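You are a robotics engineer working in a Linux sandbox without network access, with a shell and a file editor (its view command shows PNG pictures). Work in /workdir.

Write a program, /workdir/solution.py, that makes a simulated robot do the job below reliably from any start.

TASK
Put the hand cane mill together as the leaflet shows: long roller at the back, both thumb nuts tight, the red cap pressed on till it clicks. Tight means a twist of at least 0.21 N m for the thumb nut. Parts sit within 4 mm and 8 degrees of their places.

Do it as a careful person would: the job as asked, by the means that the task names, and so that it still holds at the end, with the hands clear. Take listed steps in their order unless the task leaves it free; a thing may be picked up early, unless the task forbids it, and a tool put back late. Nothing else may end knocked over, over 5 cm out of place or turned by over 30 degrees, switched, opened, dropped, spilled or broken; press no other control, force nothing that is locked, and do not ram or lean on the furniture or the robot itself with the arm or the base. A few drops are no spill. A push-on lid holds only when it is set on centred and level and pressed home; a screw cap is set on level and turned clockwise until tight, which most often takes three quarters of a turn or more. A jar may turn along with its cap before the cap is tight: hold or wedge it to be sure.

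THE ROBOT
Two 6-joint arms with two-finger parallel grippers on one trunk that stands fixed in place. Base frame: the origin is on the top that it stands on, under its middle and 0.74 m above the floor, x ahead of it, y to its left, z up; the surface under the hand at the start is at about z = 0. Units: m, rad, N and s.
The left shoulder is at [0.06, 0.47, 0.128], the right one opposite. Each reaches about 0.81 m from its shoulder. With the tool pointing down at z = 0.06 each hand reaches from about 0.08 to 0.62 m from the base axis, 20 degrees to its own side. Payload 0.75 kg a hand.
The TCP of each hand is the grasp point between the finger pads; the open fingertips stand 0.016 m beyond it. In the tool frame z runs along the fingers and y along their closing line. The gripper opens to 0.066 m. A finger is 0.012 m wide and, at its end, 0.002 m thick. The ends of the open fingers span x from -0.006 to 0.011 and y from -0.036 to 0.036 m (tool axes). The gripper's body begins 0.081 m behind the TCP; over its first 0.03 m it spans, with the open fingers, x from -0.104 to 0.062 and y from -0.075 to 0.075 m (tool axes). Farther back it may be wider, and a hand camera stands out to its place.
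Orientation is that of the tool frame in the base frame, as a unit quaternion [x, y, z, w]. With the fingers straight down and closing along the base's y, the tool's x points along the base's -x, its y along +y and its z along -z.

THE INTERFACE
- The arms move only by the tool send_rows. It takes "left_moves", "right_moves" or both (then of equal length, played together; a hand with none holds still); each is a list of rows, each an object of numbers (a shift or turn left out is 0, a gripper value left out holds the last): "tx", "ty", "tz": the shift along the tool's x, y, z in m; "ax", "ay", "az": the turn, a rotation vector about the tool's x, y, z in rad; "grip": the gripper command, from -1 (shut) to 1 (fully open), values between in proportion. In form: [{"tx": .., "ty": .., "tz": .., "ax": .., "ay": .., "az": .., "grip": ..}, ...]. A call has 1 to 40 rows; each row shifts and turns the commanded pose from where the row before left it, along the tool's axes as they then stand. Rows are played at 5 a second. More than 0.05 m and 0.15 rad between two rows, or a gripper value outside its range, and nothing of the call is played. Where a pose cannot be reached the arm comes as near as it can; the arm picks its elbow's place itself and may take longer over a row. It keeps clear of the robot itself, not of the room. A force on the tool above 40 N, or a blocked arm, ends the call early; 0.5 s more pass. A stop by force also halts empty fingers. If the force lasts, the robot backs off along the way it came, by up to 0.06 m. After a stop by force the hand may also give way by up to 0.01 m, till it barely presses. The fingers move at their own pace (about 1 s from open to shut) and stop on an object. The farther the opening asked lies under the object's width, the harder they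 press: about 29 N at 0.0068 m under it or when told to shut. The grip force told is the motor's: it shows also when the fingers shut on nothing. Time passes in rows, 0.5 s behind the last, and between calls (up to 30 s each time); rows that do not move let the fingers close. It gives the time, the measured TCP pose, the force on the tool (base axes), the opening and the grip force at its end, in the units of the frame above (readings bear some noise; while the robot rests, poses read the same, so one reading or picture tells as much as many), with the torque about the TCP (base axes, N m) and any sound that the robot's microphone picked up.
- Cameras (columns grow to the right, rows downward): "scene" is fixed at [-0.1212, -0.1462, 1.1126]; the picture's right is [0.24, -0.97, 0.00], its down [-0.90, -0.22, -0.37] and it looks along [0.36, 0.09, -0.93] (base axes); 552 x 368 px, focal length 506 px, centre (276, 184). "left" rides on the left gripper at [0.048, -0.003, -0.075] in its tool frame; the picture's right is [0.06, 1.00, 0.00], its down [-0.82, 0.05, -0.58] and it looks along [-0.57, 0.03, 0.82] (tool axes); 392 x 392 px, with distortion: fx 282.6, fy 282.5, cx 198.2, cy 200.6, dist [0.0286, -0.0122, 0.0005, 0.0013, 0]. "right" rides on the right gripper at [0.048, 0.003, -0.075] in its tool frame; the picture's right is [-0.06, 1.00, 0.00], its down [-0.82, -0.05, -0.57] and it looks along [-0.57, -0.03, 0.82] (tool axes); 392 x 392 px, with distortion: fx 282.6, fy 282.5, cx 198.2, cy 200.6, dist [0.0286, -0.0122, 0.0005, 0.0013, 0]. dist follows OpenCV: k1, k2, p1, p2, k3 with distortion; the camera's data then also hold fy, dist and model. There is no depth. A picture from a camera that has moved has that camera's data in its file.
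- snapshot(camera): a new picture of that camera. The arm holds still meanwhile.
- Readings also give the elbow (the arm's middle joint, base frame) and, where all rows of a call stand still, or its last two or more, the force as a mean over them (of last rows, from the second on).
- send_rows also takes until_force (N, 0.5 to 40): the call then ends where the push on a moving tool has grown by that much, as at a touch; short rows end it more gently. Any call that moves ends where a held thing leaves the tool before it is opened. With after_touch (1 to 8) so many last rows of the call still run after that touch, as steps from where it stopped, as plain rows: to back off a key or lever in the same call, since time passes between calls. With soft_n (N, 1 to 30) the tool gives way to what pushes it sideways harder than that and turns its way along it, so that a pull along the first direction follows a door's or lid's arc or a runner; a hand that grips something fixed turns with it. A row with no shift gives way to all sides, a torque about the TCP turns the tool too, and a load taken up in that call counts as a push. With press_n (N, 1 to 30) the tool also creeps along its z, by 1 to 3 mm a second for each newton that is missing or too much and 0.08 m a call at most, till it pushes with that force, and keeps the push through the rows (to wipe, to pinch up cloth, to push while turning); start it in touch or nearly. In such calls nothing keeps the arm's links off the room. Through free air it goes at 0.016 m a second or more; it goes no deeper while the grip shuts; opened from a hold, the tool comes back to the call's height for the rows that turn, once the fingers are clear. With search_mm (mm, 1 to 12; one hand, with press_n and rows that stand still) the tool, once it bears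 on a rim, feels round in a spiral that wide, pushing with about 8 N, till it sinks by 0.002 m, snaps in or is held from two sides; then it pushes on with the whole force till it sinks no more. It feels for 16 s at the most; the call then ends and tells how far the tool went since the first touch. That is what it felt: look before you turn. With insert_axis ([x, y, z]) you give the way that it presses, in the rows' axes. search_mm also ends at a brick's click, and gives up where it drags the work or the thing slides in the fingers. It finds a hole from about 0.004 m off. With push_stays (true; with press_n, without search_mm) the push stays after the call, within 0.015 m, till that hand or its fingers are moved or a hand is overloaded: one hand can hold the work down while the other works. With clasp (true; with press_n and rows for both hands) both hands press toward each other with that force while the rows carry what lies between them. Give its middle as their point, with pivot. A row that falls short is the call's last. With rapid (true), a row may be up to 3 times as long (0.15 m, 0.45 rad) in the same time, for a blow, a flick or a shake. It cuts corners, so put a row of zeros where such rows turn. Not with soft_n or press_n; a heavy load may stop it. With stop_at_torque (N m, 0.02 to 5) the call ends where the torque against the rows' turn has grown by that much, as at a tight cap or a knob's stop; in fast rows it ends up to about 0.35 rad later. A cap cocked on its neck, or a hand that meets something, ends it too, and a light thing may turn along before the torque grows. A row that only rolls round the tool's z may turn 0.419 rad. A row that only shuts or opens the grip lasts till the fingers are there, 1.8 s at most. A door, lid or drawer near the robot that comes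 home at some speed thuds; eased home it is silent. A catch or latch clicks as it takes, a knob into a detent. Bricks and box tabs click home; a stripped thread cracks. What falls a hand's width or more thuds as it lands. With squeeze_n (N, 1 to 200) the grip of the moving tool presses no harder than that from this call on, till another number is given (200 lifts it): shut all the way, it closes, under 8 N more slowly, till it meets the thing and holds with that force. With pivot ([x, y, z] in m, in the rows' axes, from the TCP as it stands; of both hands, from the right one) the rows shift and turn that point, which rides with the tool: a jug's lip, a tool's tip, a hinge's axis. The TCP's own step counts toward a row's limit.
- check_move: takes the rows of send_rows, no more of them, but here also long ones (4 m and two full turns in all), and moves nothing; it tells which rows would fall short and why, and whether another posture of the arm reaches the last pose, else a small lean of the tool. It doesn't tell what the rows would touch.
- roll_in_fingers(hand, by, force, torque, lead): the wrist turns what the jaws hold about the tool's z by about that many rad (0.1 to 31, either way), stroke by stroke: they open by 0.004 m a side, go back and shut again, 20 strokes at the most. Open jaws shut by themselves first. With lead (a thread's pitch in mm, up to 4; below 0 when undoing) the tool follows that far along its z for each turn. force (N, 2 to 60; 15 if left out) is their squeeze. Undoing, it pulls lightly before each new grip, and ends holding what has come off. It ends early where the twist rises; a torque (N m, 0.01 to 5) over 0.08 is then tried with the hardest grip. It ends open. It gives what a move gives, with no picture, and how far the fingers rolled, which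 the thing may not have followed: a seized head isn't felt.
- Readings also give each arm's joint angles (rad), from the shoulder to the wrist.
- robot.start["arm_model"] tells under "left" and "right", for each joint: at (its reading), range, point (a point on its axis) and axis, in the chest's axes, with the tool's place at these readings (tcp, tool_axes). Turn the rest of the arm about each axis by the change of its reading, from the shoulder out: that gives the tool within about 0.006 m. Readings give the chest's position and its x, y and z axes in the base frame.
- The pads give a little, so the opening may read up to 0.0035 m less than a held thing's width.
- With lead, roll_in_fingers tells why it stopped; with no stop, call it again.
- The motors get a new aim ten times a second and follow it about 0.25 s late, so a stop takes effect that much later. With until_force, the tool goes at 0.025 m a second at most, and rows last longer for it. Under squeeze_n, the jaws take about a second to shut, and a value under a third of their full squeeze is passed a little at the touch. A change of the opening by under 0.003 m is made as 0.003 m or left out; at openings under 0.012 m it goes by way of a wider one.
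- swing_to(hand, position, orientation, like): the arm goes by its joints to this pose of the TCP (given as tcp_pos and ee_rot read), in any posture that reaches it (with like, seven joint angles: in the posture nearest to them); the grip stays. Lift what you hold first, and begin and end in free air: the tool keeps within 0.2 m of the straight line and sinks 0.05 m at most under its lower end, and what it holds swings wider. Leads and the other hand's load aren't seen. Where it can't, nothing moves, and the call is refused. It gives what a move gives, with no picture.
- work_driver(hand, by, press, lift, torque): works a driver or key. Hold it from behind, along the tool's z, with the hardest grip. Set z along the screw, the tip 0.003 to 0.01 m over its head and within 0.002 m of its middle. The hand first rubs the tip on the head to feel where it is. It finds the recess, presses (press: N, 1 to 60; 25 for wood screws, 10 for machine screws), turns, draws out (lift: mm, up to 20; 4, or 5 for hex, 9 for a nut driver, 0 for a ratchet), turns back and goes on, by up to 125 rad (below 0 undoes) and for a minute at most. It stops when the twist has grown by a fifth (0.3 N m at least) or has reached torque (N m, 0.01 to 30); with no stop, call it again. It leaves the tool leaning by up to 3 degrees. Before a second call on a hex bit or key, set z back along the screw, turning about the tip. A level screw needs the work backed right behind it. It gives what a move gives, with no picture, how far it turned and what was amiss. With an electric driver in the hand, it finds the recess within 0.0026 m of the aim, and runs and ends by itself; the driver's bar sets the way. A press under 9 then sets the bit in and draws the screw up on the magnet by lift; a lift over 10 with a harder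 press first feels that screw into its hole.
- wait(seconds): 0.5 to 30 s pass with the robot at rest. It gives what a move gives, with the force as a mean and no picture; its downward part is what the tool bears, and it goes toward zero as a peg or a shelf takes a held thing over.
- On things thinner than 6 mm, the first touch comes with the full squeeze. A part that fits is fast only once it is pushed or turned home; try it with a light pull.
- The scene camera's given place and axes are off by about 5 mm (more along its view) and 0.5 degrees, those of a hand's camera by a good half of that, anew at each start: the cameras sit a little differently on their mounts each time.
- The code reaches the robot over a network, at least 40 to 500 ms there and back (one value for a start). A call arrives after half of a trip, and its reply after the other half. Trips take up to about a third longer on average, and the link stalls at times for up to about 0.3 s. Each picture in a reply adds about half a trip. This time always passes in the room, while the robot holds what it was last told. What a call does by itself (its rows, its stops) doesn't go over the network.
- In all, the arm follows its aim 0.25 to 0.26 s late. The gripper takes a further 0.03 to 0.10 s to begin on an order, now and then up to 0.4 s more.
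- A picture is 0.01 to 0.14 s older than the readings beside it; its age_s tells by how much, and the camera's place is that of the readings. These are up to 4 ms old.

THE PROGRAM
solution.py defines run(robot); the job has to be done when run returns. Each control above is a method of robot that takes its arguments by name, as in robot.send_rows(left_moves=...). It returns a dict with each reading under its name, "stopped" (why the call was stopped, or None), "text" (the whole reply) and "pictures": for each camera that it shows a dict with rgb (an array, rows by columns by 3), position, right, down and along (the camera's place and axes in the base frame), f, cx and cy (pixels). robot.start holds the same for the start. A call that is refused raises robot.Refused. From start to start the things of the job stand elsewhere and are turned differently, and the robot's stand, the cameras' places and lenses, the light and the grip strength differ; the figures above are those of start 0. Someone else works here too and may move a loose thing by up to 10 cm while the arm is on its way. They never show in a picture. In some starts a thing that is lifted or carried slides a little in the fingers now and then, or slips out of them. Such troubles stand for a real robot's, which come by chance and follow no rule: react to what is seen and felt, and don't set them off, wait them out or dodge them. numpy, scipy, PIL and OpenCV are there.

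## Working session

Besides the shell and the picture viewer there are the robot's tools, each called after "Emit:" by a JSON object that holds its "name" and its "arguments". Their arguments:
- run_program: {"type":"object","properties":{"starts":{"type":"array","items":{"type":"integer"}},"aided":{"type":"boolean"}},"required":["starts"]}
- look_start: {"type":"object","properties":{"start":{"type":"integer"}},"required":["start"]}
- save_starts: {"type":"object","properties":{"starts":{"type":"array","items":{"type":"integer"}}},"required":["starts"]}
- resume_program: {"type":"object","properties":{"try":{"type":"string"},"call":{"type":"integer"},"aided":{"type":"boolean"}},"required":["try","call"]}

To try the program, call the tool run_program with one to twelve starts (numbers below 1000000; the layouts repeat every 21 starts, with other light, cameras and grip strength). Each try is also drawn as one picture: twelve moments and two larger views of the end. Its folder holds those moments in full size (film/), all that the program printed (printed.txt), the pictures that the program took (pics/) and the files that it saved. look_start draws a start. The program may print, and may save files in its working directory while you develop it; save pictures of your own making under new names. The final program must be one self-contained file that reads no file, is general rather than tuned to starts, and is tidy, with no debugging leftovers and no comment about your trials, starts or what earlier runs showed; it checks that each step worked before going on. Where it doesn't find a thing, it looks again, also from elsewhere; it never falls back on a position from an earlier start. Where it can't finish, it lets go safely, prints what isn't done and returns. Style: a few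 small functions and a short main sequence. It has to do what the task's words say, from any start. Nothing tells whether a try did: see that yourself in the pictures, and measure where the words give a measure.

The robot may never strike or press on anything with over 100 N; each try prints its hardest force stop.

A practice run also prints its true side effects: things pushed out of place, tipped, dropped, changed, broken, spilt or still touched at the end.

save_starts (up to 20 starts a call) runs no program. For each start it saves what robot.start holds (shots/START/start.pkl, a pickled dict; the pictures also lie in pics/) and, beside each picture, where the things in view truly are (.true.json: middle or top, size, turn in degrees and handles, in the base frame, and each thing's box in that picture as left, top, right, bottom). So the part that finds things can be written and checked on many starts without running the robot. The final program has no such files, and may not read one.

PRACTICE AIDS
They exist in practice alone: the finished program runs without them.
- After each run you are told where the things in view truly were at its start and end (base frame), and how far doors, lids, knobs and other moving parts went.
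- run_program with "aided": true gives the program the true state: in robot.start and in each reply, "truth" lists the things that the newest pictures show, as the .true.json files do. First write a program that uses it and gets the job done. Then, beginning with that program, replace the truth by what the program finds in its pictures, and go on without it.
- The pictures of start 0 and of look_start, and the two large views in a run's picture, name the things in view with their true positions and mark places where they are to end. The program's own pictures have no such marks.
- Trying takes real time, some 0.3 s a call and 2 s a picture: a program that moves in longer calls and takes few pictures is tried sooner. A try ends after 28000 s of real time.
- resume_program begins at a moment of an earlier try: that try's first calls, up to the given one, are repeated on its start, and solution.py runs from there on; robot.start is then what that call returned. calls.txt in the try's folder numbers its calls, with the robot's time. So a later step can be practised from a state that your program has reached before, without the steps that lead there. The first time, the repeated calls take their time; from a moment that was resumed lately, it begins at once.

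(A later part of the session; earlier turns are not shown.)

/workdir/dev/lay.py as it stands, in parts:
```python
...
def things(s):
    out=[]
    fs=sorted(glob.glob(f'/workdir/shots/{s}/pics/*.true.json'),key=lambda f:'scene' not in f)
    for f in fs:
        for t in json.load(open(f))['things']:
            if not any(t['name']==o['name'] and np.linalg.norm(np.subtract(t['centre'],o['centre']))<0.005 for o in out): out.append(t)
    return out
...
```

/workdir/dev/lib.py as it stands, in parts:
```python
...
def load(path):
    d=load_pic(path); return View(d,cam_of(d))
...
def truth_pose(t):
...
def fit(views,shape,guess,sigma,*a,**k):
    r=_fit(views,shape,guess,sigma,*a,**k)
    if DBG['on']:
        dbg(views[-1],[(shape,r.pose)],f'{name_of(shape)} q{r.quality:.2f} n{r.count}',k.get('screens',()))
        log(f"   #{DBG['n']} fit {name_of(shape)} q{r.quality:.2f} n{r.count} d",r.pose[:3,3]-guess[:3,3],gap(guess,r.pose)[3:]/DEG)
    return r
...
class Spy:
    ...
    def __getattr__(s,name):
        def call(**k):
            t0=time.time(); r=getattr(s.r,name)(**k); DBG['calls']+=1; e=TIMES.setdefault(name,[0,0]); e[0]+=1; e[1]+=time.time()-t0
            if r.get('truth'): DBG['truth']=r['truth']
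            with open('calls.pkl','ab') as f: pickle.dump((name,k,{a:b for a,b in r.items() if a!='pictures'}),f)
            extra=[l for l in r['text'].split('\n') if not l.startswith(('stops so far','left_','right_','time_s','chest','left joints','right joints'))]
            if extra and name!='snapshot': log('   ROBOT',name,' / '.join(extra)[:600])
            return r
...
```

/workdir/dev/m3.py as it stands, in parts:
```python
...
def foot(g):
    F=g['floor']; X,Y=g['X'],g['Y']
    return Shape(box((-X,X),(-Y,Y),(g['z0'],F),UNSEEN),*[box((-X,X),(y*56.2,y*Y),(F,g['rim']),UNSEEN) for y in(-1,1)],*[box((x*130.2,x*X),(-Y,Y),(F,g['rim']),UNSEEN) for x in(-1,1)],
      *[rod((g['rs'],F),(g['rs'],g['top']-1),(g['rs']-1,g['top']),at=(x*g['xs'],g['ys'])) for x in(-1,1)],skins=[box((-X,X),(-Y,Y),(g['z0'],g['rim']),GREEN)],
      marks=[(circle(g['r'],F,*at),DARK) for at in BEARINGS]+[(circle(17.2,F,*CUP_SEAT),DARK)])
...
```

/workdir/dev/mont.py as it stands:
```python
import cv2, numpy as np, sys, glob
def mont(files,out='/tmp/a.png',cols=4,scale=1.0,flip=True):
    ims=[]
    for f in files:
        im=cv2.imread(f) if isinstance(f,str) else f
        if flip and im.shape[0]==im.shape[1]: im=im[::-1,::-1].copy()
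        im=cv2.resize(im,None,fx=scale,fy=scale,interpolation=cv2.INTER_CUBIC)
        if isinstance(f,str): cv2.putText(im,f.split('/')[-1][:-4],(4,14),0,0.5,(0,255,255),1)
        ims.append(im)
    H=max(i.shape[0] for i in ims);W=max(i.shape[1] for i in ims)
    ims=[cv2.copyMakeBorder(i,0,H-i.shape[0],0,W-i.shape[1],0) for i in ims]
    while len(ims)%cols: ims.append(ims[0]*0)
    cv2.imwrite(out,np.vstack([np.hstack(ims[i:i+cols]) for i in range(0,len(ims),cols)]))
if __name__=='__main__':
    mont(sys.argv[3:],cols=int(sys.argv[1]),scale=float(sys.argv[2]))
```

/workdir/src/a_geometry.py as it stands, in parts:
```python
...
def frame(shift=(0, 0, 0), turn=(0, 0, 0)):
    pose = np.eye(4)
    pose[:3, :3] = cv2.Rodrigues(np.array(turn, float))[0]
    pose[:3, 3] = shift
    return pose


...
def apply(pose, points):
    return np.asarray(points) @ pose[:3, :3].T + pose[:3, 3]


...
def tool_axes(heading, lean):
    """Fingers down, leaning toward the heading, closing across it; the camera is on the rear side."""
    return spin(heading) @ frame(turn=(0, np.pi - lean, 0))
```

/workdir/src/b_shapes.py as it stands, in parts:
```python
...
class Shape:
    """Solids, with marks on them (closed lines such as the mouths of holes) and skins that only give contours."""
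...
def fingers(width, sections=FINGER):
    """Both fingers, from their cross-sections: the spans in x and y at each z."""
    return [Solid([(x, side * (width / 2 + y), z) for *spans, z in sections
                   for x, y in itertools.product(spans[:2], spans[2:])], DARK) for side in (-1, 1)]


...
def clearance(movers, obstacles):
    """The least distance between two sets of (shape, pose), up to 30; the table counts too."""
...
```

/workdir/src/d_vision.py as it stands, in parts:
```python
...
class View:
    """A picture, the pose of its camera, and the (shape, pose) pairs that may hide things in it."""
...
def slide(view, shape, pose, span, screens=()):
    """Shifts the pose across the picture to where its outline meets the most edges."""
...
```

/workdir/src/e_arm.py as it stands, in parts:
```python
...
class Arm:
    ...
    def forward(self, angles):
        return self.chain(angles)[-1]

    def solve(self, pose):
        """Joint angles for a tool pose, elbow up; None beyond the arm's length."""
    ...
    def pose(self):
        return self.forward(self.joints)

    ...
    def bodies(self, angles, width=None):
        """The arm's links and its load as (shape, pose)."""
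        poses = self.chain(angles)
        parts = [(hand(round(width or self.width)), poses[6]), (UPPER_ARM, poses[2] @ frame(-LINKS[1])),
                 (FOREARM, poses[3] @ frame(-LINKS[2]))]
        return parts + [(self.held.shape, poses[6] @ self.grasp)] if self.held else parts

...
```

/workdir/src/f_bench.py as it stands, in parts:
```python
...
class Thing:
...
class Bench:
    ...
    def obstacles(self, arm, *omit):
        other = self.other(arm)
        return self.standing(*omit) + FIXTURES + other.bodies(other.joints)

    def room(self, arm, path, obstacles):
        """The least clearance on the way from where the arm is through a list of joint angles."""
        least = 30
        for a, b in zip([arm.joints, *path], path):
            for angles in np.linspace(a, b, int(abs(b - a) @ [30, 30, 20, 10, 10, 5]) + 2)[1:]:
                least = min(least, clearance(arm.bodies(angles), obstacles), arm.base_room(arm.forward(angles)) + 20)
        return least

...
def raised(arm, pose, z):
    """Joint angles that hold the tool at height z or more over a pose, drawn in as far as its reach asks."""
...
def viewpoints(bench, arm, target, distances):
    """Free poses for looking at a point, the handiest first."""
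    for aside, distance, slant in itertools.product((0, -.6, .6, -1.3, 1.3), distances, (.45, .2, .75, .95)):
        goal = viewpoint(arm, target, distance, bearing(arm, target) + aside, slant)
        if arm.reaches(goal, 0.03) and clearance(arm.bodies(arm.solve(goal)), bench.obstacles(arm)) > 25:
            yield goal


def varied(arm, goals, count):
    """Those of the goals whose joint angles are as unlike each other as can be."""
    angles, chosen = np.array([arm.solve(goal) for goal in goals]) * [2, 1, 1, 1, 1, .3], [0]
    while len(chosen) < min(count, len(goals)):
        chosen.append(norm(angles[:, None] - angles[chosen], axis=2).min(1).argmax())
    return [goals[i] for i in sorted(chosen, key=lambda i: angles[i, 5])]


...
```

Emit:
{"name": "run_program", "arguments": {"starts": [0,1,3,5,7,8,10,13,19,17,18,20], "aided": true}}

```text
start 0: the program ran to its end; ended at 149 s after 60 calls; force stops 0; side effects: none; picture: runs/027_start0/film.png
truly, at the start (base frame, m): mill foot middle [0.211, -0.147, 0.061], turned -79.0 degrees; bush middle [0.204, 0.373, 0.011], turned -154.0 degrees; long roller middle [0.32, 0.213, 0.07], turned -108.0 degrees; bush middle [0.341, 0.033, 0.011], turned -166.0 degrees; short roller middle [0.407, 0.332, 0.052], turned -135.0 degrees; gear middle [0.41, -0.113, 0.008], turned -144.0 degrees; bush middle [0.213, 0.056, 0.011], turned -115.0 degrees; short roller middle [0.428, -0.056, 0.022], turned 0.0 degrees; gear middle [0.274, -0.5, 0.008], turned 49.0 degrees; spacer middle [0.191, 0.113, 0.034], turned 53.0 degrees; spacer middle [0.495, -0.164, 0.034], turned -107.0 degrees; strainer cup middle [0.305, 0.145, 0.015], turned 32.0 degrees; bearing plate middle [0.383, -0.403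, 0.018], turned -81.0 degrees; crank middle [0.478, -0.345, 0.032], turned 88.0 degrees; thumb nut middle [0.166, -0.34, 0.008], turned 121.0 degrees; thumb nut middle [0.194, -0.453, 0.008], turned 106.0 degrees
truly, at the end (base frame, m): mill foot middle [0.211, -0.147, 0.061], turned -79.0 degrees; bush middle [0.204, 0.373, 0.011], turned -154.0 degrees; long roller middle [0.32, 0.213, 0.07], turned -108.0 degrees; drive gear middle [0.188, -0.615, 0.012], turned 131.0 degrees; bush middle [0.341, 0.033, 0.011], turned -166.0 degrees; short roller middle [0.407, 0.332, 0.052], turned -135.0 degrees; gear middle [0.41, -0.113, 0.008], turned -144.0 degrees; bush middle [0.213, 0.056, 0.011], turned -115.0 degrees; short roller middle [0.428, -0.056, 0.022], turned 0.0 degrees; gear middle [0.274, -0.5, 0.008], turned 49.0 degrees; spacer middle [0.191, 0.113, 0.034], turned 53.0 degrees; spacer middle [0.495, -0.164, 0.034], turned -107.0 degrees; strainer cup middle [0.305, 0.145, 0.015], turned 32.0 degrees; bearing plate middle [0.383, -0.403, 0.018], turned -81.0 degrees; crank middle [0.478, -0.345, 0.032], turned 88.0 degrees; thumb nut middle [0.166, -0.34, 0.008], turned 121.0 degrees
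cam 0.83 cam 0.86 foot 0.84 leaflet 0.98 cal 12 [0.55 0.6  0.69 4.54 2.02 1.8 ]
wall 179 cpu 10 {'snapshot': (27, 33), 'swing_to': (2, 2), 'send_rows': (31, 134)}

start 1: the program ran to its end; ended at 140 s after 59 calls; force stops 0; side effects: none; picture: runs/027_start1/film.png
truly, at the start (base frame, m): mill foot middle [0.212, -0.112, 0.061], turned -84.0 degrees; bush middle [0.397, -0.045, 0.011], turned 10.0 degrees; long roller middle [0.461, 0.248, 0.022], turned -90.0 degrees; drive gear middle [0.302, -0.479, 0.012], turned 140.0 degrees; bush middle [0.182, 0.156, 0.011], turned -172.0 degrees; short roller middle [0.442, 0.331, 0.052], turned -112.0 degrees; gear middle [0.384, -0.121, 0.008], turned -29.0 degrees; bush middle [0.264, 0.073, 0.011], turned 95.0 degrees; short roller middle [0.224, 0.205, 0.022], turned -91.0 degrees; gear middle [0.306, -0.666, 0.008], turned 79.0 degrees; spacer middle [0.148, 0.266, 0.034], turned 138.0 degrees; spacer middle [0.423, 0.023, 0.034], turned 89.0 degrees; strainer cup middle [0.07, 0.056, 0.015], turned -153.0 degrees; bearing plate middle [0.435, -0.409, 0.018], turned -95.0 degrees; crank middle [0.122, -0.61, 0.032], turned 62.0 degrees; thumb nut middle [0.187, -0.366, 0.008], turned -159.0 degrees
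truly, at the end (base frame, m): mill foot middle [0.212, -0.112, 0.061], turned -84.0 degrees; bush middle [0.397, -0.045, 0.011], turned 10.0 degrees; long roller middle [0.461, 0.248, 0.022], turned -90.0 degrees; drive gear middle [0.302, -0.479, 0.012], turned 140.0 degrees; bush middle [0.182, 0.156, 0.011], turned -172.0 degrees; short roller middle [0.442, 0.331, 0.052], turned -112.0 degrees; gear middle [0.384, -0.121, 0.008], turned -29.0 degrees; bush middle [0.264, 0.073, 0.011], turned 95.0 degrees; short roller middle [0.224, 0.205, 0.022], turned -91.0 degrees; gear middle [0.306, -0.666, 0.008], turned 79.0 degrees; spacer middle [0.148, 0.266, 0.034], turned 138.0 degrees; spacer middle [0.423, 0.023, 0.034], turned 89.0 degrees; strainer cup middle [0.07, 0.056, 0.015], turned -153.0 degrees; bearing plate middle [0.435, -0.409, 0.018], turned -95.0 degrees; crank middle [0.122, -0.61, 0.032], turned 62.0 degrees; thumb nut middle [0.187, -0.366, 0.008], turned -159.0 degrees
cam 0.87 cam 0.81 foot 0.74 leaflet 1.0 cal 12 [0.66 0.6  0.87 2.03 2.39 1.25]
wall 174 cpu 9 {'snapshot': (27, 30), 'swing_to': (2, 2), 'send_rows': (30, 134)}

start 3: the program ran to its end; ended at 186 s after 60 calls; force stops 0; side effects: none; picture: runs/027_start3/film.png
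truly, at the start (base frame, m): mill foot middle [0.136, -0.05, 0.061], turned -91.0 degrees; bush middle [0.275, 0.146, 0.011], turned -86.0 degrees; long roller middle [0.363, 0.216, 0.077], turned -82.0 degrees; drive gear middle [0.326, -0.15, 0.012], turned 90.0 degrees; bush middle [0.127, 0.25, 0.011], turned 102.0 degrees; short roller middle [0.462, 0.328, 0.022], turned 94.0 degrees; gear middle [0.502, -0.273, 0.008], turned -62.0 degrees; bush middle [0.181, 0.189, 0.011], turned 89.0 degrees; short roller middle [0.419, 0.026, 0.052], turned 21.0 degrees; gear middle [0.206, -0.394, 0.008], turned 73.0 degrees; spacer middle [0.498, 0.313, 0.034], turned -21.0 degrees; spacer middle [0.43, 0.448, 0.034], turned 89.0 degrees; strainer cup middle [0.206, 0.361, 0.015], turned 77.0 degrees; bearing plate middle [0.405, -0.325, 0.018], turned -90.0 degrees; crank middle [0.278, -0.26, 0.032], turned -111.0 degrees; thumb nut middle [0.251, -0.146, 0.008], turned -76.0 degrees
truly, at the end (base frame, m): mill foot middle [0.136, -0.05, 0.061], turned -91.0 degrees; bush middle [0.275, 0.146, 0.011], turned -86.0 degrees; long roller middle [0.363, 0.216, 0.077], turned -82.0 degrees; drive gear middle [0.326, -0.15, 0.012], turned 90.0 degrees; bush middle [0.127, 0.25, 0.011], turned 102.0 degrees; short roller middle [0.462, 0.328, 0.022], turned 94.0 degrees; gear middle [0.502, -0.273, 0.008], turned -62.0 degrees; bush middle [0.181, 0.189, 0.011], turned 89.0 degrees; short roller middle [0.419, 0.026, 0.052], turned 21.0 degrees; gear middle [0.206, -0.394, 0.008], turned 73.0 degrees; spacer middle [0.498, 0.313, 0.034], turned -21.0 degrees; spacer middle [0.43, 0.448, 0.034], turned 89.0 degrees; strainer cup middle [0.206, 0.361, 0.015], turned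 77.0 degrees; bearing plate middle [0.405, -0.325, 0.018], turned -90.0 degrees; crank middle [0.278, -0.26, 0.032], turned -111.0 degrees; thumb nut middle [0.251, -0.146, 0.008], turned -76.0 degrees
cam 0.73 cam 0.81 foot 0.95 leaflet 1.0 cal 12 [2.06 1.3  1.83 7.23 6.82 3.15]
wall 219 cpu 14 {'snapshot': (27, 39), 'swing_to': (2, 2), 'send_rows': (31, 162)}

start 5: the program ran to its end; ended at 185 s after 61 calls; force stops 0; side effects: none; picture: runs/027_start5/film.png
truly, at the start (base frame, m): mill foot middle [0.195, -0.002, 0.061], turned -109.0 degrees; bush middle [0.04, 0.173, 0.011], turned 49.0 degrees; long roller middle [0.566, 0.262, 0.07], turned 44.0 degrees; drive gear middle [0.369, -0.029, 0.012], turned 73.0 degrees; bush middle [0.435, 0.008, 0.011], turned -83.0 degrees; short roller middle [0.322, 0.493, 0.052], turned -22.0 degrees; gear middle [0.186, -0.405, 0.008], turned -179.0 degrees; bush middle [0.221, 0.337, 0.011], turned -63.0 degrees; short roller middle [0.366, 0.06, 0.022], turned -14.0 degrees; gear middle [0.294, -0.365, 0.008], turned 169.0 degrees; spacer middle [0.251, 0.259, 0.034], turned 50.0 degrees; spacer middle [0.459, 0.237, 0.034], turned 20.0 degrees; strainer cup middle [0.283, 0.355, 0.015], turned -106.0 degrees; bearing plate middle [0.436, -0.246, 0.018], turned -93.0 degrees; crank middle [0.226, -0.555, 0.032], turned 70.0 degrees; thumb nut middle [0.207, -0.216, 0.008], turned -77.0 degrees
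truly, at the end (base frame, m): mill foot middle [0.195, -0.002, 0.061], turned -109.0 degrees; bush middle [0.04, 0.173, 0.011], turned 49.0 degrees; drive gear middle [0.369, -0.029, 0.012], turned 73.0 degrees; bush middle [0.435, 0.008, 0.011], turned -83.0 degrees; short roller middle [0.322, 0.493, 0.052], turned -22.0 degrees; gear middle [0.186, -0.405, 0.008], turned -179.0 degrees; bush middle [0.221, 0.337, 0.011], turned -63.0 degrees; short roller middle [0.366, 0.06, 0.022], turned -14.0 degrees; gear middle [0.294, -0.365, 0.008], turned 169.0 degrees; spacer middle [0.251, 0.259, 0.034], turned 50.0 degrees; strainer cup middle [0.283, 0.355, 0.015], turned -106.0 degrees; bearing plate middle [0.436, -0.246, 0.018], turned -93.0 degrees; crank middle [0.226, -0.555, 0.032], turned 70.0 degrees; thumb nut middle [0.207, -0.216, 0.008], turned -77.0 degrees; thumb nut middle [0.286, -0.26, 0.008], turned 7.0 degrees; crank cap middle [0.358, 0.434, 0.009], turned -154.0 degrees
cam 0.8 cam 0.86 foot 0.89 leaflet 0.79 cal 12 [1.12 0.86 0.76 2.73 2.65 2.5 ]
wall 213 cpu 15 {'snapshot': (27, 32), 'swing_to': (2, 3), 'send_rows': (32, 164)}

start 7: the program ran to its end; ended at 155 s after 61 calls; force stops 0; side effects: none; picture: runs/027_start7/film.png
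truly, at the start (base frame, m): mill foot middle [0.195, 0.151, 0.061], turned -77.0 degrees; bush middle [0.616, 0.307, 0.011], turned 84.0 degrees; long roller middle [0.537, 0.369, 0.07], turned 99.0 degrees; drive gear middle [0.394, -0.093, 0.012], turned -85.0 degrees; bush middle [0.3, 0.524, 0.011], turned -110.0 degrees; short roller middle [0.507, 0.459, 0.022], turned 91.0 degrees; gear middle [0.401, 0.007, 0.008], turned 172.0 degrees; bush middle [0.192, 0.373, 0.011], turned -9.0 degrees; short roller middle [0.443, 0.148, 0.052], turned 178.0 degrees; gear middle [0.097, -0.315, 0.008], turned 149.0 degrees; spacer middle [0.544, 0.414, 0.01], turned 92.0 degrees; spacer middle [0.394, 0.582, 0.034], turned -125.0 degrees; strainer cup middle [0.379, 0.127, 0.015], turned 30.0 degrees; bearing plate middle [0.433, -0.26, 0.018], turned -91.0 degrees; crank middle [0.301, -0.282, 0.032], turned 38.0 degrees; thumb nut middle [0.116, -0.108, 0.008], turned 118.0 degrees
truly, at the end (base frame, m): mill foot middle [0.195, 0.151, 0.061], turned -77.0 degrees; bush middle [0.616, 0.307, 0.011], turned 84.0 degrees; long roller middle [0.537, 0.369, 0.07], turned 99.0 degrees; drive gear middle [0.394, -0.093, 0.012], turned -85.0 degrees; bush middle [0.3, 0.524, 0.011], turned -110.0 degrees; short roller middle [0.507, 0.459, 0.022], turned 91.0 degrees; gear middle [0.401, 0.007, 0.008], turned 172.0 degrees; bush middle [0.192, 0.373, 0.011], turned -9.0 degrees; short roller middle [0.443, 0.148, 0.052], turned 178.0 degrees; gear middle [0.097, -0.315, 0.008], turned 149.0 degrees; spacer middle [0.544, 0.414, 0.01], turned 92.0 degrees; spacer middle [0.394, 0.582, 0.034], turned -125.0 degrees; strainer cup middle [0.379, 0.127, 0.015], turned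 30.0 degrees; bearing plate middle [0.433, -0.26, 0.018], turned -91.0 degrees; crank middle [0.301, -0.282, 0.032], turned 38.0 degrees; thumb nut middle [0.116, -0.108, 0.008], turned 118.0 degrees
cam 0.76 cam 0.73 foot 0.73 leaflet 0.94 cal 12 [1.08 1.05 1.8  5.04 4.69 3.05]
wall 196 cpu 10 {'snapshot': (27, 37), 'swing_to': (2, 2), 'send_rows': (32, 146)}

start 8: the program ran to its end; ended at 161 s after 59 calls; force stops 0; side effects: none; picture: runs/027_start8/film.png
truly, at the start (base frame, m): mill foot middle [0.223, -0.117, 0.061], turned -83.0 degrees; bush middle [0.493, 0.15, 0.011], turned 32.0 degrees; long roller middle [0.387, 0.179, 0.077], turned -90.0 degrees; drive gear middle [0.209, -0.336, 0.012], turned 172.0 degrees; bush middle [0.424, -0.083, 0.011], turned 100.0 degrees; short roller middle [0.329, 0.356, 0.052], turned -88.0 degrees; gear middle [0.358, -0.265, 0.008], turned -177.0 degrees; bush middle [0.257, 0.176, 0.011], turned 35.0 degrees; short roller middle [0.277, 0.092, 0.022], turned 90.0 degrees; spacer middle [0.378, -0.027, 0.034], turned 60.0 degrees; spacer middle [0.351, -0.1, 0.034], turned 105.0 degrees; strainer cup middle [0.262, 0.321, 0.015], turned -31.0 degrees; bearing plate middle [0.418, -0.441, 0.018], turned -92.0 degrees; crank middle [0.196, -0.495, 0.032], turned 79.0 degrees; thumb nut middle [0.28, -0.361, 0.008], turned 0.0 degrees; thumb nut middle [0.341, -0.328, 0.008], turned 180.0 degrees
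truly, at the end (base frame, m): mill foot middle [0.223, -0.117, 0.061], turned -83.0 degrees; bush middle [0.493, 0.15, 0.011], turned 32.0 degrees; long roller middle [0.387, 0.179, 0.077], turned -90.0 degrees; drive gear middle [0.209, -0.336, 0.012], turned 172.0 degrees; bush middle [0.424, -0.083, 0.011], turned 100.0 degrees; short roller middle [0.329, 0.356, 0.052], turned -88.0 degrees; gear middle [0.358, -0.265, 0.008], turned -177.0 degrees; bush middle [0.257, 0.176, 0.011], turned 35.0 degrees; short roller middle [0.277, 0.092, 0.022], turned 90.0 degrees; gear middle [0.315, -0.521, 0.008], turned 10.0 degrees; spacer middle [0.378, -0.027, 0.034], turned 60.0 degrees; spacer middle [0.351, -0.1, 0.034], turned 105.0 degrees; strainer cup middle [0.262, 0.321, 0.015], turned -31.0 degrees; bearing plate middle [0.418, -0.441, 0.018], turned -92.0 degrees; crank middle [0.196, -0.495, 0.032], turned 79.0 degrees; thumb nut middle [0.28, -0.361, 0.008], turned 0.0 degrees
cam 0.82 cam 0.8 foot 0.84 leaflet 0.97 cal 12 [0.38 0.49 0.68 5.54 2.84 1.39]
wall 205 cpu 10 {'snapshot': (27, 42), 'swing_to': (2, 2), 'send_rows': (30, 151)}

start 10: the program ran to its end; ended at 172 s after 60 calls; force stops 0; side effects: none; picture: runs/027_start10/film.png
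truly, at the start (base frame, m): mill foot middle [0.209, 0.06, 0.061], turned -87.0 degrees; bush middle [0.334, 0.152, 0.011], turned -72.0 degrees; long roller middle [0.51, 0.429, 0.022], turned -110.0 degrees; drive gear middle [0.115, -0.242, 0.012], turned -118.0 degrees; bush middle [0.415, 0.089, 0.011], turned 112.0 degrees; short roller middle [0.617, 0.448, 0.022], turned -93.0 degrees; gear middle [0.384, 0.013, 0.008], turned -66.0 degrees; bush middle [0.289, 0.275, 0.011], turned -82.0 degrees; short roller middle [0.42, 0.247, 0.052], turned -13.0 degrees; gear middle [0.379, -0.383, 0.008], turned -30.0 degrees; spacer middle [0.275, 0.443, 0.034], turned 9.0 degrees; spacer middle [0.182, 0.29, 0.034], turned 165.0 degrees; strainer cup middle [0.053, 0.29, 0.015], turned 94.0 degrees; bearing plate middle [0.403, -0.204, 0.018], turned -89.0 degrees; crank middle [0.205, -0.367, 0.032], turned 145.0 degrees; thumb nut middle [0.254, -0.153, 0.008], turned -51.0 degrees
truly, at the end (base frame, m): mill foot middle [0.209, 0.06, 0.061], turned -87.0 degrees; bush middle [0.334, 0.152, 0.011], turned -72.0 degrees; long roller middle [0.51, 0.429, 0.022], turned -110.0 degrees; drive gear middle [0.115, -0.242, 0.012], turned -118.0 degrees; bush middle [0.415, 0.089, 0.011], turned 112.0 degrees; short roller middle [0.617, 0.448, 0.022], turned -93.0 degrees; gear middle [0.384, 0.013, 0.008], turned -66.0 degrees; bush middle [0.289, 0.275, 0.011], turned -82.0 degrees; short roller middle [0.42, 0.247, 0.052], turned -13.0 degrees; gear middle [0.379, -0.383, 0.008], turned -30.0 degrees; spacer middle [0.275, 0.443, 0.034], turned 9.0 degrees; spacer middle [0.182, 0.29, 0.034], turned 165.0 degrees; strainer cup middle [0.053, 0.29, 0.015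], turned 94.0 degrees; bearing plate middle [0.403, -0.204, 0.018], turned -89.0 degrees; crank middle [0.205, -0.367, 0.032], turned 145.0 degrees; thumb nut middle [0.254, -0.153, 0.008], turned -51.0 degrees
cam 0.81 cam 0.8 foot 0.6 leaflet 0.72 cal 12 [1.4  0.55 0.84 4.61 4.59 1.33]
wall 210 cpu 14 {'snapshot': (27, 35), 'swing_to': (2, 3), 'send_rows': (31, 158)}

start 13: the program ran to its end; ended at 152 s after 60 calls; force stops 0; side effects: none; picture: runs/027_start13/film.png
truly, at the start (base frame, m): mill foot middle [0.134, -0.182, 0.061], turned 9.0 degrees; bush middle [0.129, -0.014, 0.011], turned 124.0 degrees; long roller middle [0.522, 0.12, 0.022], turned 92.0 degrees; drive gear middle [0.34, -0.227, 0.012], turned 87.0 degrees; bush middle [0.2, 0.149, 0.011], turned 19.0 degrees; short roller middle [0.469, 0.311, 0.022], turned 177.0 degrees; gear middle [0.248, -0.364, 0.008], turned 100.0 degrees; bush middle [0.25, 0.236, 0.011], turned 120.0 degrees; short roller middle [0.273, 0.085, 0.052], turned -50.0 degrees; gear middle [0.216, -0.587, 0.008], turned 35.0 degrees; spacer middle [0.184, -0.001, 0.034], turned -38.0 degrees; spacer middle [0.117, 0.189, 0.034], turned -78.0 degrees; strainer cup middle [0.083, 0.141, 0.015], turned -12.0 degrees; bearing plate middle [0.373, -0.444, 0.018], turned -105.0 degrees; crank middle [0.183, -0.387, 0.032], turned -90.0 degrees; thumb nut middle [0.11, -0.342, 0.008], turned -102.0 degrees
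truly, at the end (base frame, m): mill foot middle [0.134, -0.182, 0.061], turned 9.0 degrees; bush middle [0.129, -0.014, 0.011], turned 124.0 degrees; long roller middle [0.522, 0.12, 0.022], turned 92.0 degrees; drive gear middle [0.34, -0.227, 0.012], turned 87.0 degrees; bush middle [0.2, 0.149, 0.011], turned 19.0 degrees; short roller middle [0.469, 0.311, 0.022], turned 177.0 degrees; gear middle [0.248, -0.364, 0.008], turned 100.0 degrees; bush middle [0.25, 0.236, 0.011], turned 120.0 degrees; short roller middle [0.273, 0.085, 0.052], turned -50.0 degrees; gear middle [0.216, -0.587, 0.008], turned 35.0 degrees; spacer middle [0.184, -0.001, 0.034], turned -38.0 degrees; spacer middle [0.117, 0.189, 0.034], turned -78.0 degrees; strainer cup middle [0.083, 0.141, 0.015], turned -12.0 degrees; bearing plate middle [0.373, -0.444, 0.018], turned -105.0 degrees; crank middle [0.183, -0.387, 0.032], turned -90.0 degrees; thumb nut middle [0.11, -0.342, 0.008], turned -102.0 degrees
cam 0.72 cam 0.78 foot 0.91 leaflet 1.0 cal 12 [1.1  0.47 1.4  5.16 4.91 3.7 ]
wall 192 cpu 11 {'snapshot': (27, 36), 'swing_to': (2, 2), 'send_rows': (31, 142)}

start 19: the program ran to its end; ended at 153 s after 59 calls; force stops 0; side effects: none; picture: runs/027_start19/film.png
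truly, at the start (base frame, m): mill foot middle [0.234, 0.118, 0.061], turned 99.0 degrees; bush middle [0.405, -0.038, 0.011], turned -113.0 degrees; long roller middle [0.547, 0.264, 0.07], turned -42.0 degrees; drive gear middle [0.311, -0.448, 0.012], turned 99.0 degrees; bush middle [0.239, 0.489, 0.011], turned 107.0 degrees; short roller middle [0.273, 0.325, 0.022], turned 88.0 degrees; gear middle [0.229, -0.099, 0.008], turned -136.0 degrees; bush middle [0.396, 0.113, 0.011], turned 148.0 degrees; short roller middle [0.459, 0.195, 0.052], turned 51.0 degrees; gear middle [0.498, -0.315, 0.008], turned 153.0 degrees; spacer middle [0.487, 0.361, 0.034], turned 172.0 degrees; spacer middle [0.45, 0.426, 0.034], turned -17.0 degrees; strainer cup middle [0.105, 0.177, 0.015], turned 141.0 degrees; bearing plate middle [0.39, -0.236, 0.018], turned -76.0 degrees; crank middle [0.187, -0.291, 0.032], turned -87.0 degrees; thumb nut middle [0.217, -0.174, 0.008], turned -129.0 degrees
truly, at the end (base frame, m): mill foot middle [0.234, 0.118, 0.061], turned 99.0 degrees; bush middle [0.405, -0.038, 0.011], turned -113.0 degrees; long roller middle [0.547, 0.264, 0.07], turned -42.0 degrees; drive gear middle [0.311, -0.448, 0.012], turned 99.0 degrees; bush middle [0.239, 0.489, 0.011], turned 107.0 degrees; short roller middle [0.273, 0.325, 0.022], turned 88.0 degrees; gear middle [0.229, -0.099, 0.008], turned -136.0 degrees; bush middle [0.396, 0.113, 0.011], turned 148.0 degrees; short roller middle [0.459, 0.195, 0.052], turned 51.0 degrees; gear middle [0.498, -0.315, 0.008], turned 153.0 degrees; spacer middle [0.487, 0.361, 0.034], turned 172.0 degrees; spacer middle [0.45, 0.426, 0.034], turned -17.0 degrees; strainer cup middle [0.105, 0.177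, 0.015], turned 141.0 degrees; bearing plate middle [0.39, -0.236, 0.018], turned -76.0 degrees; crank middle [0.187, -0.291, 0.032], turned -87.0 degrees; thumb nut middle [0.217, -0.174, 0.008], turned -129.0 degrees
cam 0.78 cam 0.77 foot 0.52 leaflet 0.87 cal 12 [ 2.68  2.41  2.52  5.21 15.85 12.88]
wall 183 cpu 9 {'snapshot': (27, 38), 'swing_to': (2, 2), 'send_rows': (30, 133)}

start 17: the program crashed; ended at 26 s after 10 calls; force stops 0; side effects: none; picture: runs/027_start17/film.png
truly, at the start (base frame, m): mill foot middle [0.381, 0.024, 0.061], turned 78.0 degrees; bush middle [0.078, 0.178, 0.011], turned -82.0 degrees; long roller middle [0.481, 0.417, 0.07], turned -10.0 degrees; drive gear middle [0.11, -0.213, 0.012], turned -41.0 degrees; bush middle [0.239, -0.003, 0.011], turned -14.0 degrees; short roller middle [0.29, 0.426, 0.052], turned 9.0 degrees; gear middle [0.24, -0.244, 0.008], turned -135.0 degrees; bush middle [0.471, 0.242, 0.011], turned -68.0 degrees; short roller middle [0.518, 0.33, 0.052], turned 44.0 degrees; gear middle [0.182, -0.342, 0.008], turned -132.0 degrees; spacer middle [0.169, 0.118, 0.034], turned -14.0 degrees; spacer middle [0.239, 0.535, 0.034], turned -52.0 degrees; strainer cup middle [0.193, 0.182, 0.015], turned 177.0 degrees; bearing plate middle [0.438, -0.305, 0.018], turned -84.0 degrees; crank middle [0.241, -0.48, 0.032], turned -118.0 degrees; thumb nut middle [0.241, -0.126, 0.008], turned 159.0 degrees
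truly, at the end (base frame, m): mill foot middle [0.381, 0.024, 0.061], turned 78.0 degrees; bush middle [0.078, 0.178, 0.011], turned -82.0 degrees; long roller middle [0.481, 0.417, 0.07], turned -10.0 degrees; drive gear middle [0.11, -0.213, 0.012], turned -41.0 degrees; bush middle [0.239, -0.003, 0.011], turned -14.0 degrees; short roller middle [0.29, 0.426, 0.052], turned 9.0 degrees; bush middle [0.471, 0.242, 0.011], turned -68.0 degrees; short roller middle [0.518, 0.33, 0.052], turned 44.0 degrees; gear middle [0.182, -0.342, 0.008], turned -132.0 degrees; spacer middle [0.239, 0.535, 0.034], turned -52.0 degrees; strainer cup middle [0.193, 0.182, 0.015], turned 177.0 degrees; bearing plate middle [0.438, -0.305, 0.018], turned -84.0 degrees; crank middle [0.241, -0.48, 0.032], turned -118.0 degrees; thumb nut middle [0.358, -0.234, 0.008], turned 79.0 degrees; crank cap middle [0.14, 0.35, 0.009], turned -61.0 degrees; plate rest middle [0.438, -0.305, 0.007], turned -84.0 degrees
cam 0.7 cam 0.81 foot 0.93 leaflet 0.93 wall 35 cpu 5 {'snapshot': (4, 4), 'swing_to': (2, 2), 'send_rows': (4, 24)}
Traceback (most recent call last):
  File "solution.py", line 28, in run
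    values,res=calibrate_joints(b); print('cal',len(res),res.std(0)); DBG['tag']='survey'
               ~~~~~~~~~~~~~~~~^^^
  File "/workdir/src/f_bench.py", line 130, in calibrate_joints
    bench.travel(arm, goal)
    ~~~~~~~~~~~~^^^^^^^^^^^
  File "/workdir/src/f_bench.py", line 55, in travel
    raise Trouble('no free way for the %s arm' % arm.side)
lib.Trouble: no free way for the left arm

start 18: the program ran to its end; ended at 190 s after 61 calls; force stops 0; side effects: none; picture: runs/027_start18/film.png
truly, at the start (base frame, m): mill foot middle [0.22, 0.06, 0.061], turned 126.0 degrees; bush middle [0.301, -0.129, 0.011], turned -90.0 degrees; long roller middle [0.4, 0.28, 0.077], turned -90.0 degrees; drive gear middle [0.412, -0.149, 0.012], turned -6.0 degrees; bush middle [0.472, 0.451, 0.011], turned 105.0 degrees; short roller middle [0.29, 0.29, 0.052], turned 29.0 degrees; gear middle [0.111, -0.294, 0.008], turned -6.0 degrees; bush middle [0.554, 0.342, 0.011], turned 5.0 degrees; short roller middle [0.524, 0.277, 0.052], turned 156.0 degrees; gear middle [0.192, -0.445, 0.008], turned -102.0 degrees; spacer middle [0.415, -0.002, 0.034], turned -5.0 degrees; spacer middle [0.411, 0.113, 0.034], turned 127.0 degrees; strainer cup middle [0.069, 0.253, 0.015], turned -141.0 degrees; bearing plate middle [0.415, -0.322, 0.018], turned -94.0 degrees; crank middle [0.269, -0.373, 0.032], turned 12.0 degrees; thumb nut middle [0.32, -0.272, 0.008], turned 136.0 degrees
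truly, at the end (base frame, m): mill foot middle [0.22, 0.06, 0.061], turned 126.0 degrees; bush middle [0.301, -0.129, 0.011], turned -90.0 degrees; long roller middle [0.4, 0.28, 0.077], turned -90.0 degrees; drive gear middle [0.412, -0.149, 0.012], turned -6.0 degrees; bush middle [0.472, 0.451, 0.011], turned 105.0 degrees; short roller middle [0.29, 0.29, 0.052], turned 29.0 degrees; gear middle [0.111, -0.294, 0.008], turned -6.0 degrees; bush middle [0.554, 0.342, 0.011], turned 5.0 degrees; short roller middle [0.524, 0.277, 0.052], turned 156.0 degrees; gear middle [0.192, -0.445, 0.008], turned -102.0 degrees; spacer middle [0.415, -0.002, 0.034], turned -5.0 degrees; spacer middle [0.411, 0.113, 0.034], turned 127.0 degrees; strainer cup middle [0.069, 0.253, 0.015], turned -141.0 degrees; bearing plate middle [0.415, -0.322, 0.018], turned -94.0 degrees; crank middle [0.269, -0.373, 0.032], turned 12.0 degrees; thumb nut middle [0.32, -0.272, 0.008], turned 136.0 degrees
cam 0.81 cam 0.75 foot 0.77 leaflet 0.97 cal 12 [1.29 0.64 0.92 6.63 3.57 1.87]
wall 213 cpu 13 {'snapshot': (27, 42), 'swing_to': (2, 3), 'send_rows': (32, 154)}

start 20: the program crashed; ended at 72 s after 32 calls; force stops 0; side effects: none; picture: runs/027_start20/film.png
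truly, at the start (base frame, m): mill foot middle [0.191, -0.131, 0.061], turned 83.0 degrees; bush middle [0.423, -0.167, 0.011], turned -5.0 degrees; long roller middle [0.318, 0.116, 0.07], turned -48.0 degrees; drive gear middle [0.351, -0.112, 0.012], turned -165.0 degrees; bush middle [0.22, 0.059, 0.011], turned -5.0 degrees; short roller middle [0.517, 0.237, 0.052], turned -80.0 degrees; gear middle [0.487, -0.375, 0.008], turned 132.0 degrees; bush middle [0.089, 0.054, 0.011], turned -101.0 degrees; short roller middle [0.346, -0.005, 0.052], turned -86.0 degrees; gear middle [0.251, -0.476, 0.008], turned -28.0 degrees; spacer middle [0.341, -0.205, 0.034], turned -84.0 degrees; spacer middle [0.41, -0.036, 0.034], turned -34.0 degrees; strainer cup middle [0.076, 0.111, 0.015], turned -19.0 degrees; bearing plate middle [0.361, -0.359, 0.018], turned -95.0 degrees; crank middle [0.125, -0.638, 0.032], turned 49.0 degrees; thumb nut middle [0.23, -0.349, 0.008], turned -101.0 degrees
truly, at the end (base frame, m): mill foot middle [0.191, -0.131, 0.061], turned 83.0 degrees; bush middle [0.423, -0.167, 0.011], turned -5.0 degrees; long roller middle [0.318, 0.116, 0.07], turned -48.0 degrees; drive gear middle [0.351, -0.112, 0.012], turned -165.0 degrees; bush middle [0.22, 0.059, 0.011], turned -5.0 degrees; short roller middle [0.517, 0.237, 0.052], turned -80.0 degrees; gear middle [0.487, -0.375, 0.008], turned 132.0 degrees; bush middle [0.089, 0.054, 0.011], turned -101.0 degrees; short roller middle [0.346, -0.005, 0.052], turned -86.0 degrees; gear middle [0.251, -0.476, 0.008], turned -28.0 degrees; spacer middle [0.341, -0.205, 0.034], turned -84.0 degrees; spacer middle [0.41, -0.036, 0.034], turned -34.0 degrees; strainer cup middle [0.076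, 0.111, 0.015], turned -19.0 degrees; bearing plate middle [0.361, -0.359, 0.018], turned -95.0 degrees; crank middle [0.125, -0.638, 0.032], turned 49.0 degrees; thumb nut middle [0.23, -0.349, 0.008], turned -101.0 degrees
cam 0.71 cam 0.71 foot 0.89 leaflet 0.96 wall 101 cpu 9 {'snapshot': (15, 21), 'swing_to': (2, 2), 'send_rows': (15, 68)}
Traceback (most recent call last):
  File "solution.py", line 28, in run
    values,res=calibrate_joints(b); print('cal',len(res),res.std(0)); DBG['tag']='survey'
               ~~~~~~~~~~~~~~~~^^^
  File "/workdir/src/f_bench.py", line 136, in calibrate_joints
    bench.park(arm)
    ~~~~~~~~~~^^^^^
  File "/workdir/src/f_bench.py", line 61, in park
    self.travel(arm, rest)
    ~~~~~~~~~~~^^^^^^^^^^^
  File "/workdir/src/f_bench.py", line 55, in travel
    raise Trouble('no free way for the %s arm' % arm.side)
lib.Trouble: no free way for the right arm
```

```bash
cd /workdir/dev && cat > sv.py <<'E'
from lib import *
class Fake:
    def __init__(s,st): s.start=st
def tlist(T): return [] if not T else T['things'] if isinstance(T,dict) else T
def load_survey(path):
    D=pickle.load(open(path+'/survey.pkl','rb')); st=D['start']
    st['pictures']={s:dict(position=[0,0,0],right=[1,0,0],down=[0,1,0],along=[0,0,1]) for s in('left','right')}
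    b=Bench(Fake(st))
    for a,(z,m),q in zip(b.arms,D['arms'],D['scene']['angles']): a.zero,a.mount,a.angles=z,m,q
    b.things=[Thing(n,p) for n,p in D['things']]; b.foot=b.things[1]
    truth=[]
    for T in [st['truth'],D['scene']['truth']]+[r['truth'] for r in D['rec']]:
        for t in tlist(T):
            if not any(t['name']==o['name'] and norm(np.subtract(t['centre'],o['centre']))<.005 for o in truth): truth.append(t)
    D['truth']=truth; return b,D
def view_of(b,r):
    a=b.arms[r['side']=='right']; pose=a.forward(r['angles']+a.zero)
    return View(r['pic'],pose@a.mount,[(Shape(*fingers(r['width'])),pose)])
RUNS=sorted(glob.glob('/workdir/runs/02[78]_start*'),key=lambda p:int(p.split('start')[1]))
E
cat > t6.py <<'E'
from sv import *
for p in RUNS:
    b,D=load_survey(p); F=[truth_pose(t)[1] for t in D['truth'] if t['name']=='mill foot'][0]
    print(p[-11:],len(D['truth']),'foot err',gap(F,b.foot.pose)/[1,1,1,DEG,DEG,DEG],'zero',b.arms[0].zero/DEG,b.arms[1].zero/DEG)
    if p.endswith(('t19','t3','t13')):
      for r in D['rec']:
        if r['tag']=='cal':
            v=view_of(b,r); f=fit([v],SHAPES['foot'],b.foot.pose,[15,15,15,.05,.05,.08],start=slide(v,SHAPES['foot'],b.foot.pose,15),spans=(8,5,3,2,2))
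            print('   ',r['side'][0],round(f.quality,2),f.count,gap(b.foot.pose,f.pose)*[1,1,1,1e3,1e3,1e3],r['angles'],round(norm(v.camera[:3,3]-b.foot.pose[:3,3])))
for s in(17,20):
    b,D=load_survey(f'/workdir/runs/027_start{s}'); a=b.arms[s==20]; a.zero*=0
    if s==20: a.angles=D['rec'][-1]['angles']; goal=frame((270,-540,310))@tool_axes(-.3,0)
    else: goal=varied(a,list(viewpoints(b,a,apply(b.foot.pose,(0,0,FLOOR)),(260,310,360,420))),6)[0]
    ob=b.obstacles(a); end=a.solve(goal); print(s,a.joints,end,a.pose[:3,3],goal[:3,3],[clearance(a.bodies(q),ob) for q in(a.joints,end)])
    for route in [[end]] + [[raised(a, a.pose, z), raised(a, goal, z), end] for z in (130,  250, 320, 400)]:
        print([round(b.room(a,route,[o])) for o in ob])
E
python3 t6.py
```

```text
/027_start0 17 foot err [-3.37  6.39  0.    0.    0.    0.79] zero [ 1.48 -0.48  0.06 -0.29  2.62 -1.06] [-0.28  0.21 -0.43  2.74 -2.13 -0.78]
/027_start1 16 foot err [ 0.28  3.17  0.    0.    0.   -0.15] zero [-0.49  0.17 -0.28  1.81 -0.8  -2.64] [-0.1   0.37 -0.81  0.    0.31  0.03]
/027_start3 16 foot err [-0.09  3.91  0.    0.    0.    0.29] zero [ 1.6  -0.44  0.77 -2.89 -0.49  0.15] [ 0.02  0.19 -0.33 -0.65 -0.51 -2.23]
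    l 0.86 366 [  3.43   0.59  -2.02   0.52 -10.39  -1.54] [-1.45 -0.52  2.15  0.03  1.18 -0.07] 431
    l 0.9 610 [ 0.59  0.26  1.16 -7.48 -2.87  0.85] [-1.4   0.48  1.07 -0.01  1.75 -0.01] 282
    l 0.8 499 [ 0.27 -0.18  0.14 -2.65 -4.07  0.41] [-1.14  0.13  1.56 -0.11  1.36  0.86] 332
    l 0.87 345 [-0.94 -0.92 -1.4   0.99  3.78  0.15] [-0.77 -0.16  1.84 -0.32  1.35  1.27] 437
    l 0.95 481 [ 0.37  0.96  1.6  -1.9   0.07  1.73] [-1.46  0.78  0.53  0.42  1.95  1.36] 290
    l 0.94 333 [-0.92  0.1   0.34 -4.91  1.4  -2.99] [-0.84  0.65  0.79 -0.33  1.78  1.79] 391
    r 0.78 357 [-0.33 -1.78 -1.16 -7.51 10.24 -1.34] [ 0.73  0.23  1.13  0.14  1.82 -1.88] 451
    r 0.68 348 [ 0.97 -0.03  0.69  7.44 -3.83  0.71] [ 0.42 -0.43  2.06  0.33  1.51 -1.54] 448
    r 0.84 605 [-0.39  0.06  0.92 -0.72  0.65 -1.  ] [1.35 0.06 1.65 0.   1.59 0.02] 290
    r 0.78 354 [-2.9  -0.03 -1.71  3.68  0.04  0.68] [ 1.49 -0.95  2.34 -0.05  1.43  0.16] 440
    r 0.93 359 [ 0.29 -0.07  0.08 -9.1  -0.85  1.01] [1.29 0.31 0.97 0.42 1.95 1.39] 386
    r 0.78 345 [-1.37  1.47 -0.4  -6.96 -2.19 -5.47] [ 2.27 -0.36  2.01 -0.34  1.49  1.57] 435
/027_start5 19 foot err [-1.26  6.97  0.    0.    0.   -0.33] zero [ 1.03 -0.31 -0.26 -2.82 -0.67  4.89] [-1.73 -0.76  0.46  2.73 -0.44 -1.55]
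/027_start7 16 foot err [-0.34  1.11  0.    0.    0.   -0.45] zero [-0.94  0.6  -0.38  2.39 -0.35 -3.09] [ 0.11 -0.02 -0.45 -0.27  0.29  0.38]
/027_start8 17 foot err [-1.06 -0.69  0.    0.    0.   -0.54] zero [ 0.63 -0.5   0.28 -1.01  0.95  0.38] [-0.63  0.21 -0.01  1.71  0.03 -2.58]
027_start10 16 foot err [ 2.52  1.4   0.    0.    0.   -0.2 ] zero [-0.18 -0.15 -0.34 -0.04 -0.59  0.59] [-0.1  -0.03 -0.19 -1.    0.91  1.14]
027_start13 16 foot err [ 6.41  0.14  0.    0.    0.   -0.39] zero [ 2.75 -1.44  0.8  -6.41 -0.61 -0.07] [-1.77 -0.35 -0.55  2.59  0.58 -1.52]
    l 0.91 316 [  1.15  -0.04  -3.89  11.01 -10.89   4.1 ] [-1.49 -0.16  1.82  0.01  1.13 -0.04] 447
    l 0.98 390 [ 0.94  0.22  1.09  5.8  -6.14 -2.22] [-1.27  0.54  0.94 -0.1   1.56  0.79] 342
    l 0.97 348 [ 0.   -0.05  0.36  2.69 -3.87 -1.52] [-1.22  0.45  0.97 -0.1   1.64  0.83] 392
    l 0.87 335 [-2.37 -0.09 -1.12  1.66 -3.74 -5.56] [-1.15  0.36  0.95 -0.11  1.74  0.88] 451
    l 0.91 368 [  0.23  -0.01   0.89   3.19 -11.41   5.65] [-1.1   0.27  1.41 -0.29  1.28  1.01] 385
    l 0.95 321 [ -1.47   0.5    1.35   3.81 -14.33   6.55] [-1.    0.16  1.45 -0.3   1.37  1.09] 445
    r 0.88 315 [  0.15   0.73   0.18   0.44 -13.33  -2.71] [-0.12 -0.6   2.19  0.3   1.7  -2.03] 438
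    r 0.8 411 [ -0.16   0.18  -0.06   1.22 -10.74   0.46] [ 0.63 -0.16  1.77  0.13  1.58 -2.  ] 383
    r 0.84 371 [  0.4   -0.24  -0.01  -7.34 -12.8   -0.58] [ 1.36 -0.31  2.06  0.    1.54  0.03] 292
    r 0.88 358 [ 0.01 -0.32  0.58  2.74 -1.26  2.42] [ 1.31 -0.06  1.29  0.43  2.01  1.44] 458
    r 0.93 422 [ 0.01  0.01 -0.49 -5.11 -8.24  0.1 ] [ 2.01 -0.1   1.7  -0.13  1.59  1.98] 390
    r 0.87 342 [  0.01   0.77  -0.11  -5.67 -12.35  -1.92] [ 2.71 -0.52  2.13 -0.31  1.67  1.98] 444
027_start17 16 foot err [-2.02  6.38  0.    0.    0.   -0.61] zero [0. 0. 0. 0. 0. 0.] [0. 0. 0. 0. 0. 0.]
027_start18 16 foot err [-3.21 -6.52  0.    0.    0.    0.3 ] zero [ 1.45  0.22 -0.68 -1.65  0.71  1.05] [-0.52 -0.59  0.1   1.58 -1.96 -1.76]
027_start19 16 foot err [-6.23 -3.9   0.    0.    0.   -0.97] zero [-1.73  0.72 -1.05  1.96 -2.43  0.64] [ 0.43  0.06  0.02 -4.14  1.07 -0.16]
    l 0.96 273 [0.78 2.21 2.28 6.6  3.5  2.41] [-2.16 -0.39  2.04  0.34  1.51 -1.64] 448
    l 0.81 361 [ 2.32 -0.88  1.84  0.5  -1.88 -1.59] [-1.39 -1.04  2.37  0.07  1.48 -0.23] 433
    l 0.93 573 [-0.25 -0.26  0.62  4.25 -1.13  0.17] [-1.17 -0.01  1.76 -0.01  1.56 -0.01] 282
    l 0.95 326 [ 0.17  0.33  0.47  4.92 -1.92  0.84] [-1.18  0.18  0.97  0.45  2.07  1.48] 448
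    l 0.75 358 [-6.8   2.29 -4.98 29.91 18.61  4.32] [-0.14 -0.49  2.11 -0.34  1.53  1.63] 434
    l 0.89 346 [ 0.72 -0.98 -0.45  5.45 -2.58 -0.93] [-0.51  0.15  1.26 -0.13  1.78  1.92] 434
    r 0.92 351 [ 0.17  0.52  0.87  1.35 -4.88 -0.31] [ 0.77  0.01  1.62  0.31  1.36 -1.17] 447
    r 0.92 413 [ 0.17  0.25  0.61 -0.75 -3.93 -0.56] [ 0.89  0.11  1.63  0.3   1.24 -1.09] 385
    r 0.95 425 [ 0.02  0.6  -0.23  1.36 -2.84  1.11] [ 1.03  0.25  1.26  0.1   1.54 -0.86] 390
    r 0.84 492 [-0.48 -0.04 -0.69 -3.28  2.05  0.64] [1.31 0.2  1.44 0.   1.36 0.01] 339
    r 0.87 362 [ 0.47 -0.71 -0.57 -4.56 -0.8  -0.59] [ 1.32 -0.05  1.5  -0.    1.55  0.02] 449
    r 0.91 347 [ 0.24 -1.68 -0.59 -8.5  -0.91 -2.28] [ 1.34 -0.32  1.98 -0.02  1.15  0.05] 447
027_start20 16 foot err [4.77 3.88 0.   0.   0.   0.42] zero [0. 0. 0. 0. 0. 0.] [0. 0. 0. 0. 0. 0.]
17 [ 0.32 -0.42  1.71  0.    1.86  0.02] [-1.3   0.67  0.71  0.14  1.76 -1.61] [268.5 539.3 309.1] [226.93 -30.91 181.53] [30, np.float64(29.44758135309786)]
[29, 30, 30, 30, 30, 30, 30, 30, 30]
[29, 30, 30, 30, 30, 30, 30, 30, 30]
[29, 30, 30, 30, 30, 30, 30, 30, 30]
[29, 30, 30, 30, 30, 30, 30, 30, 30]
[29, 30, 30, 30, 30, 30, 30, 30, 30]
20 [ 2.08  0.25  1.32 -0.28  1.75  2.11] [-0.32 -0.42  1.71 -0.    1.85 -0.02] [-83.8 -96.4 212.9] [ 270. -540.  310.] [30, 30]
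[30, 30, 30, -30, 30, 30, 30, 30, 30]
[30, 30, 30, -30, 30, 30, 30, 30, 30]
[30, 30, 30, -30, 30, 30, 30, 30, 30]
[30, 30, 30, -17, 30, 30, 30, 30, 30]
[30, 30, 30, 5, 30, 30, 30, 30, 30]
```

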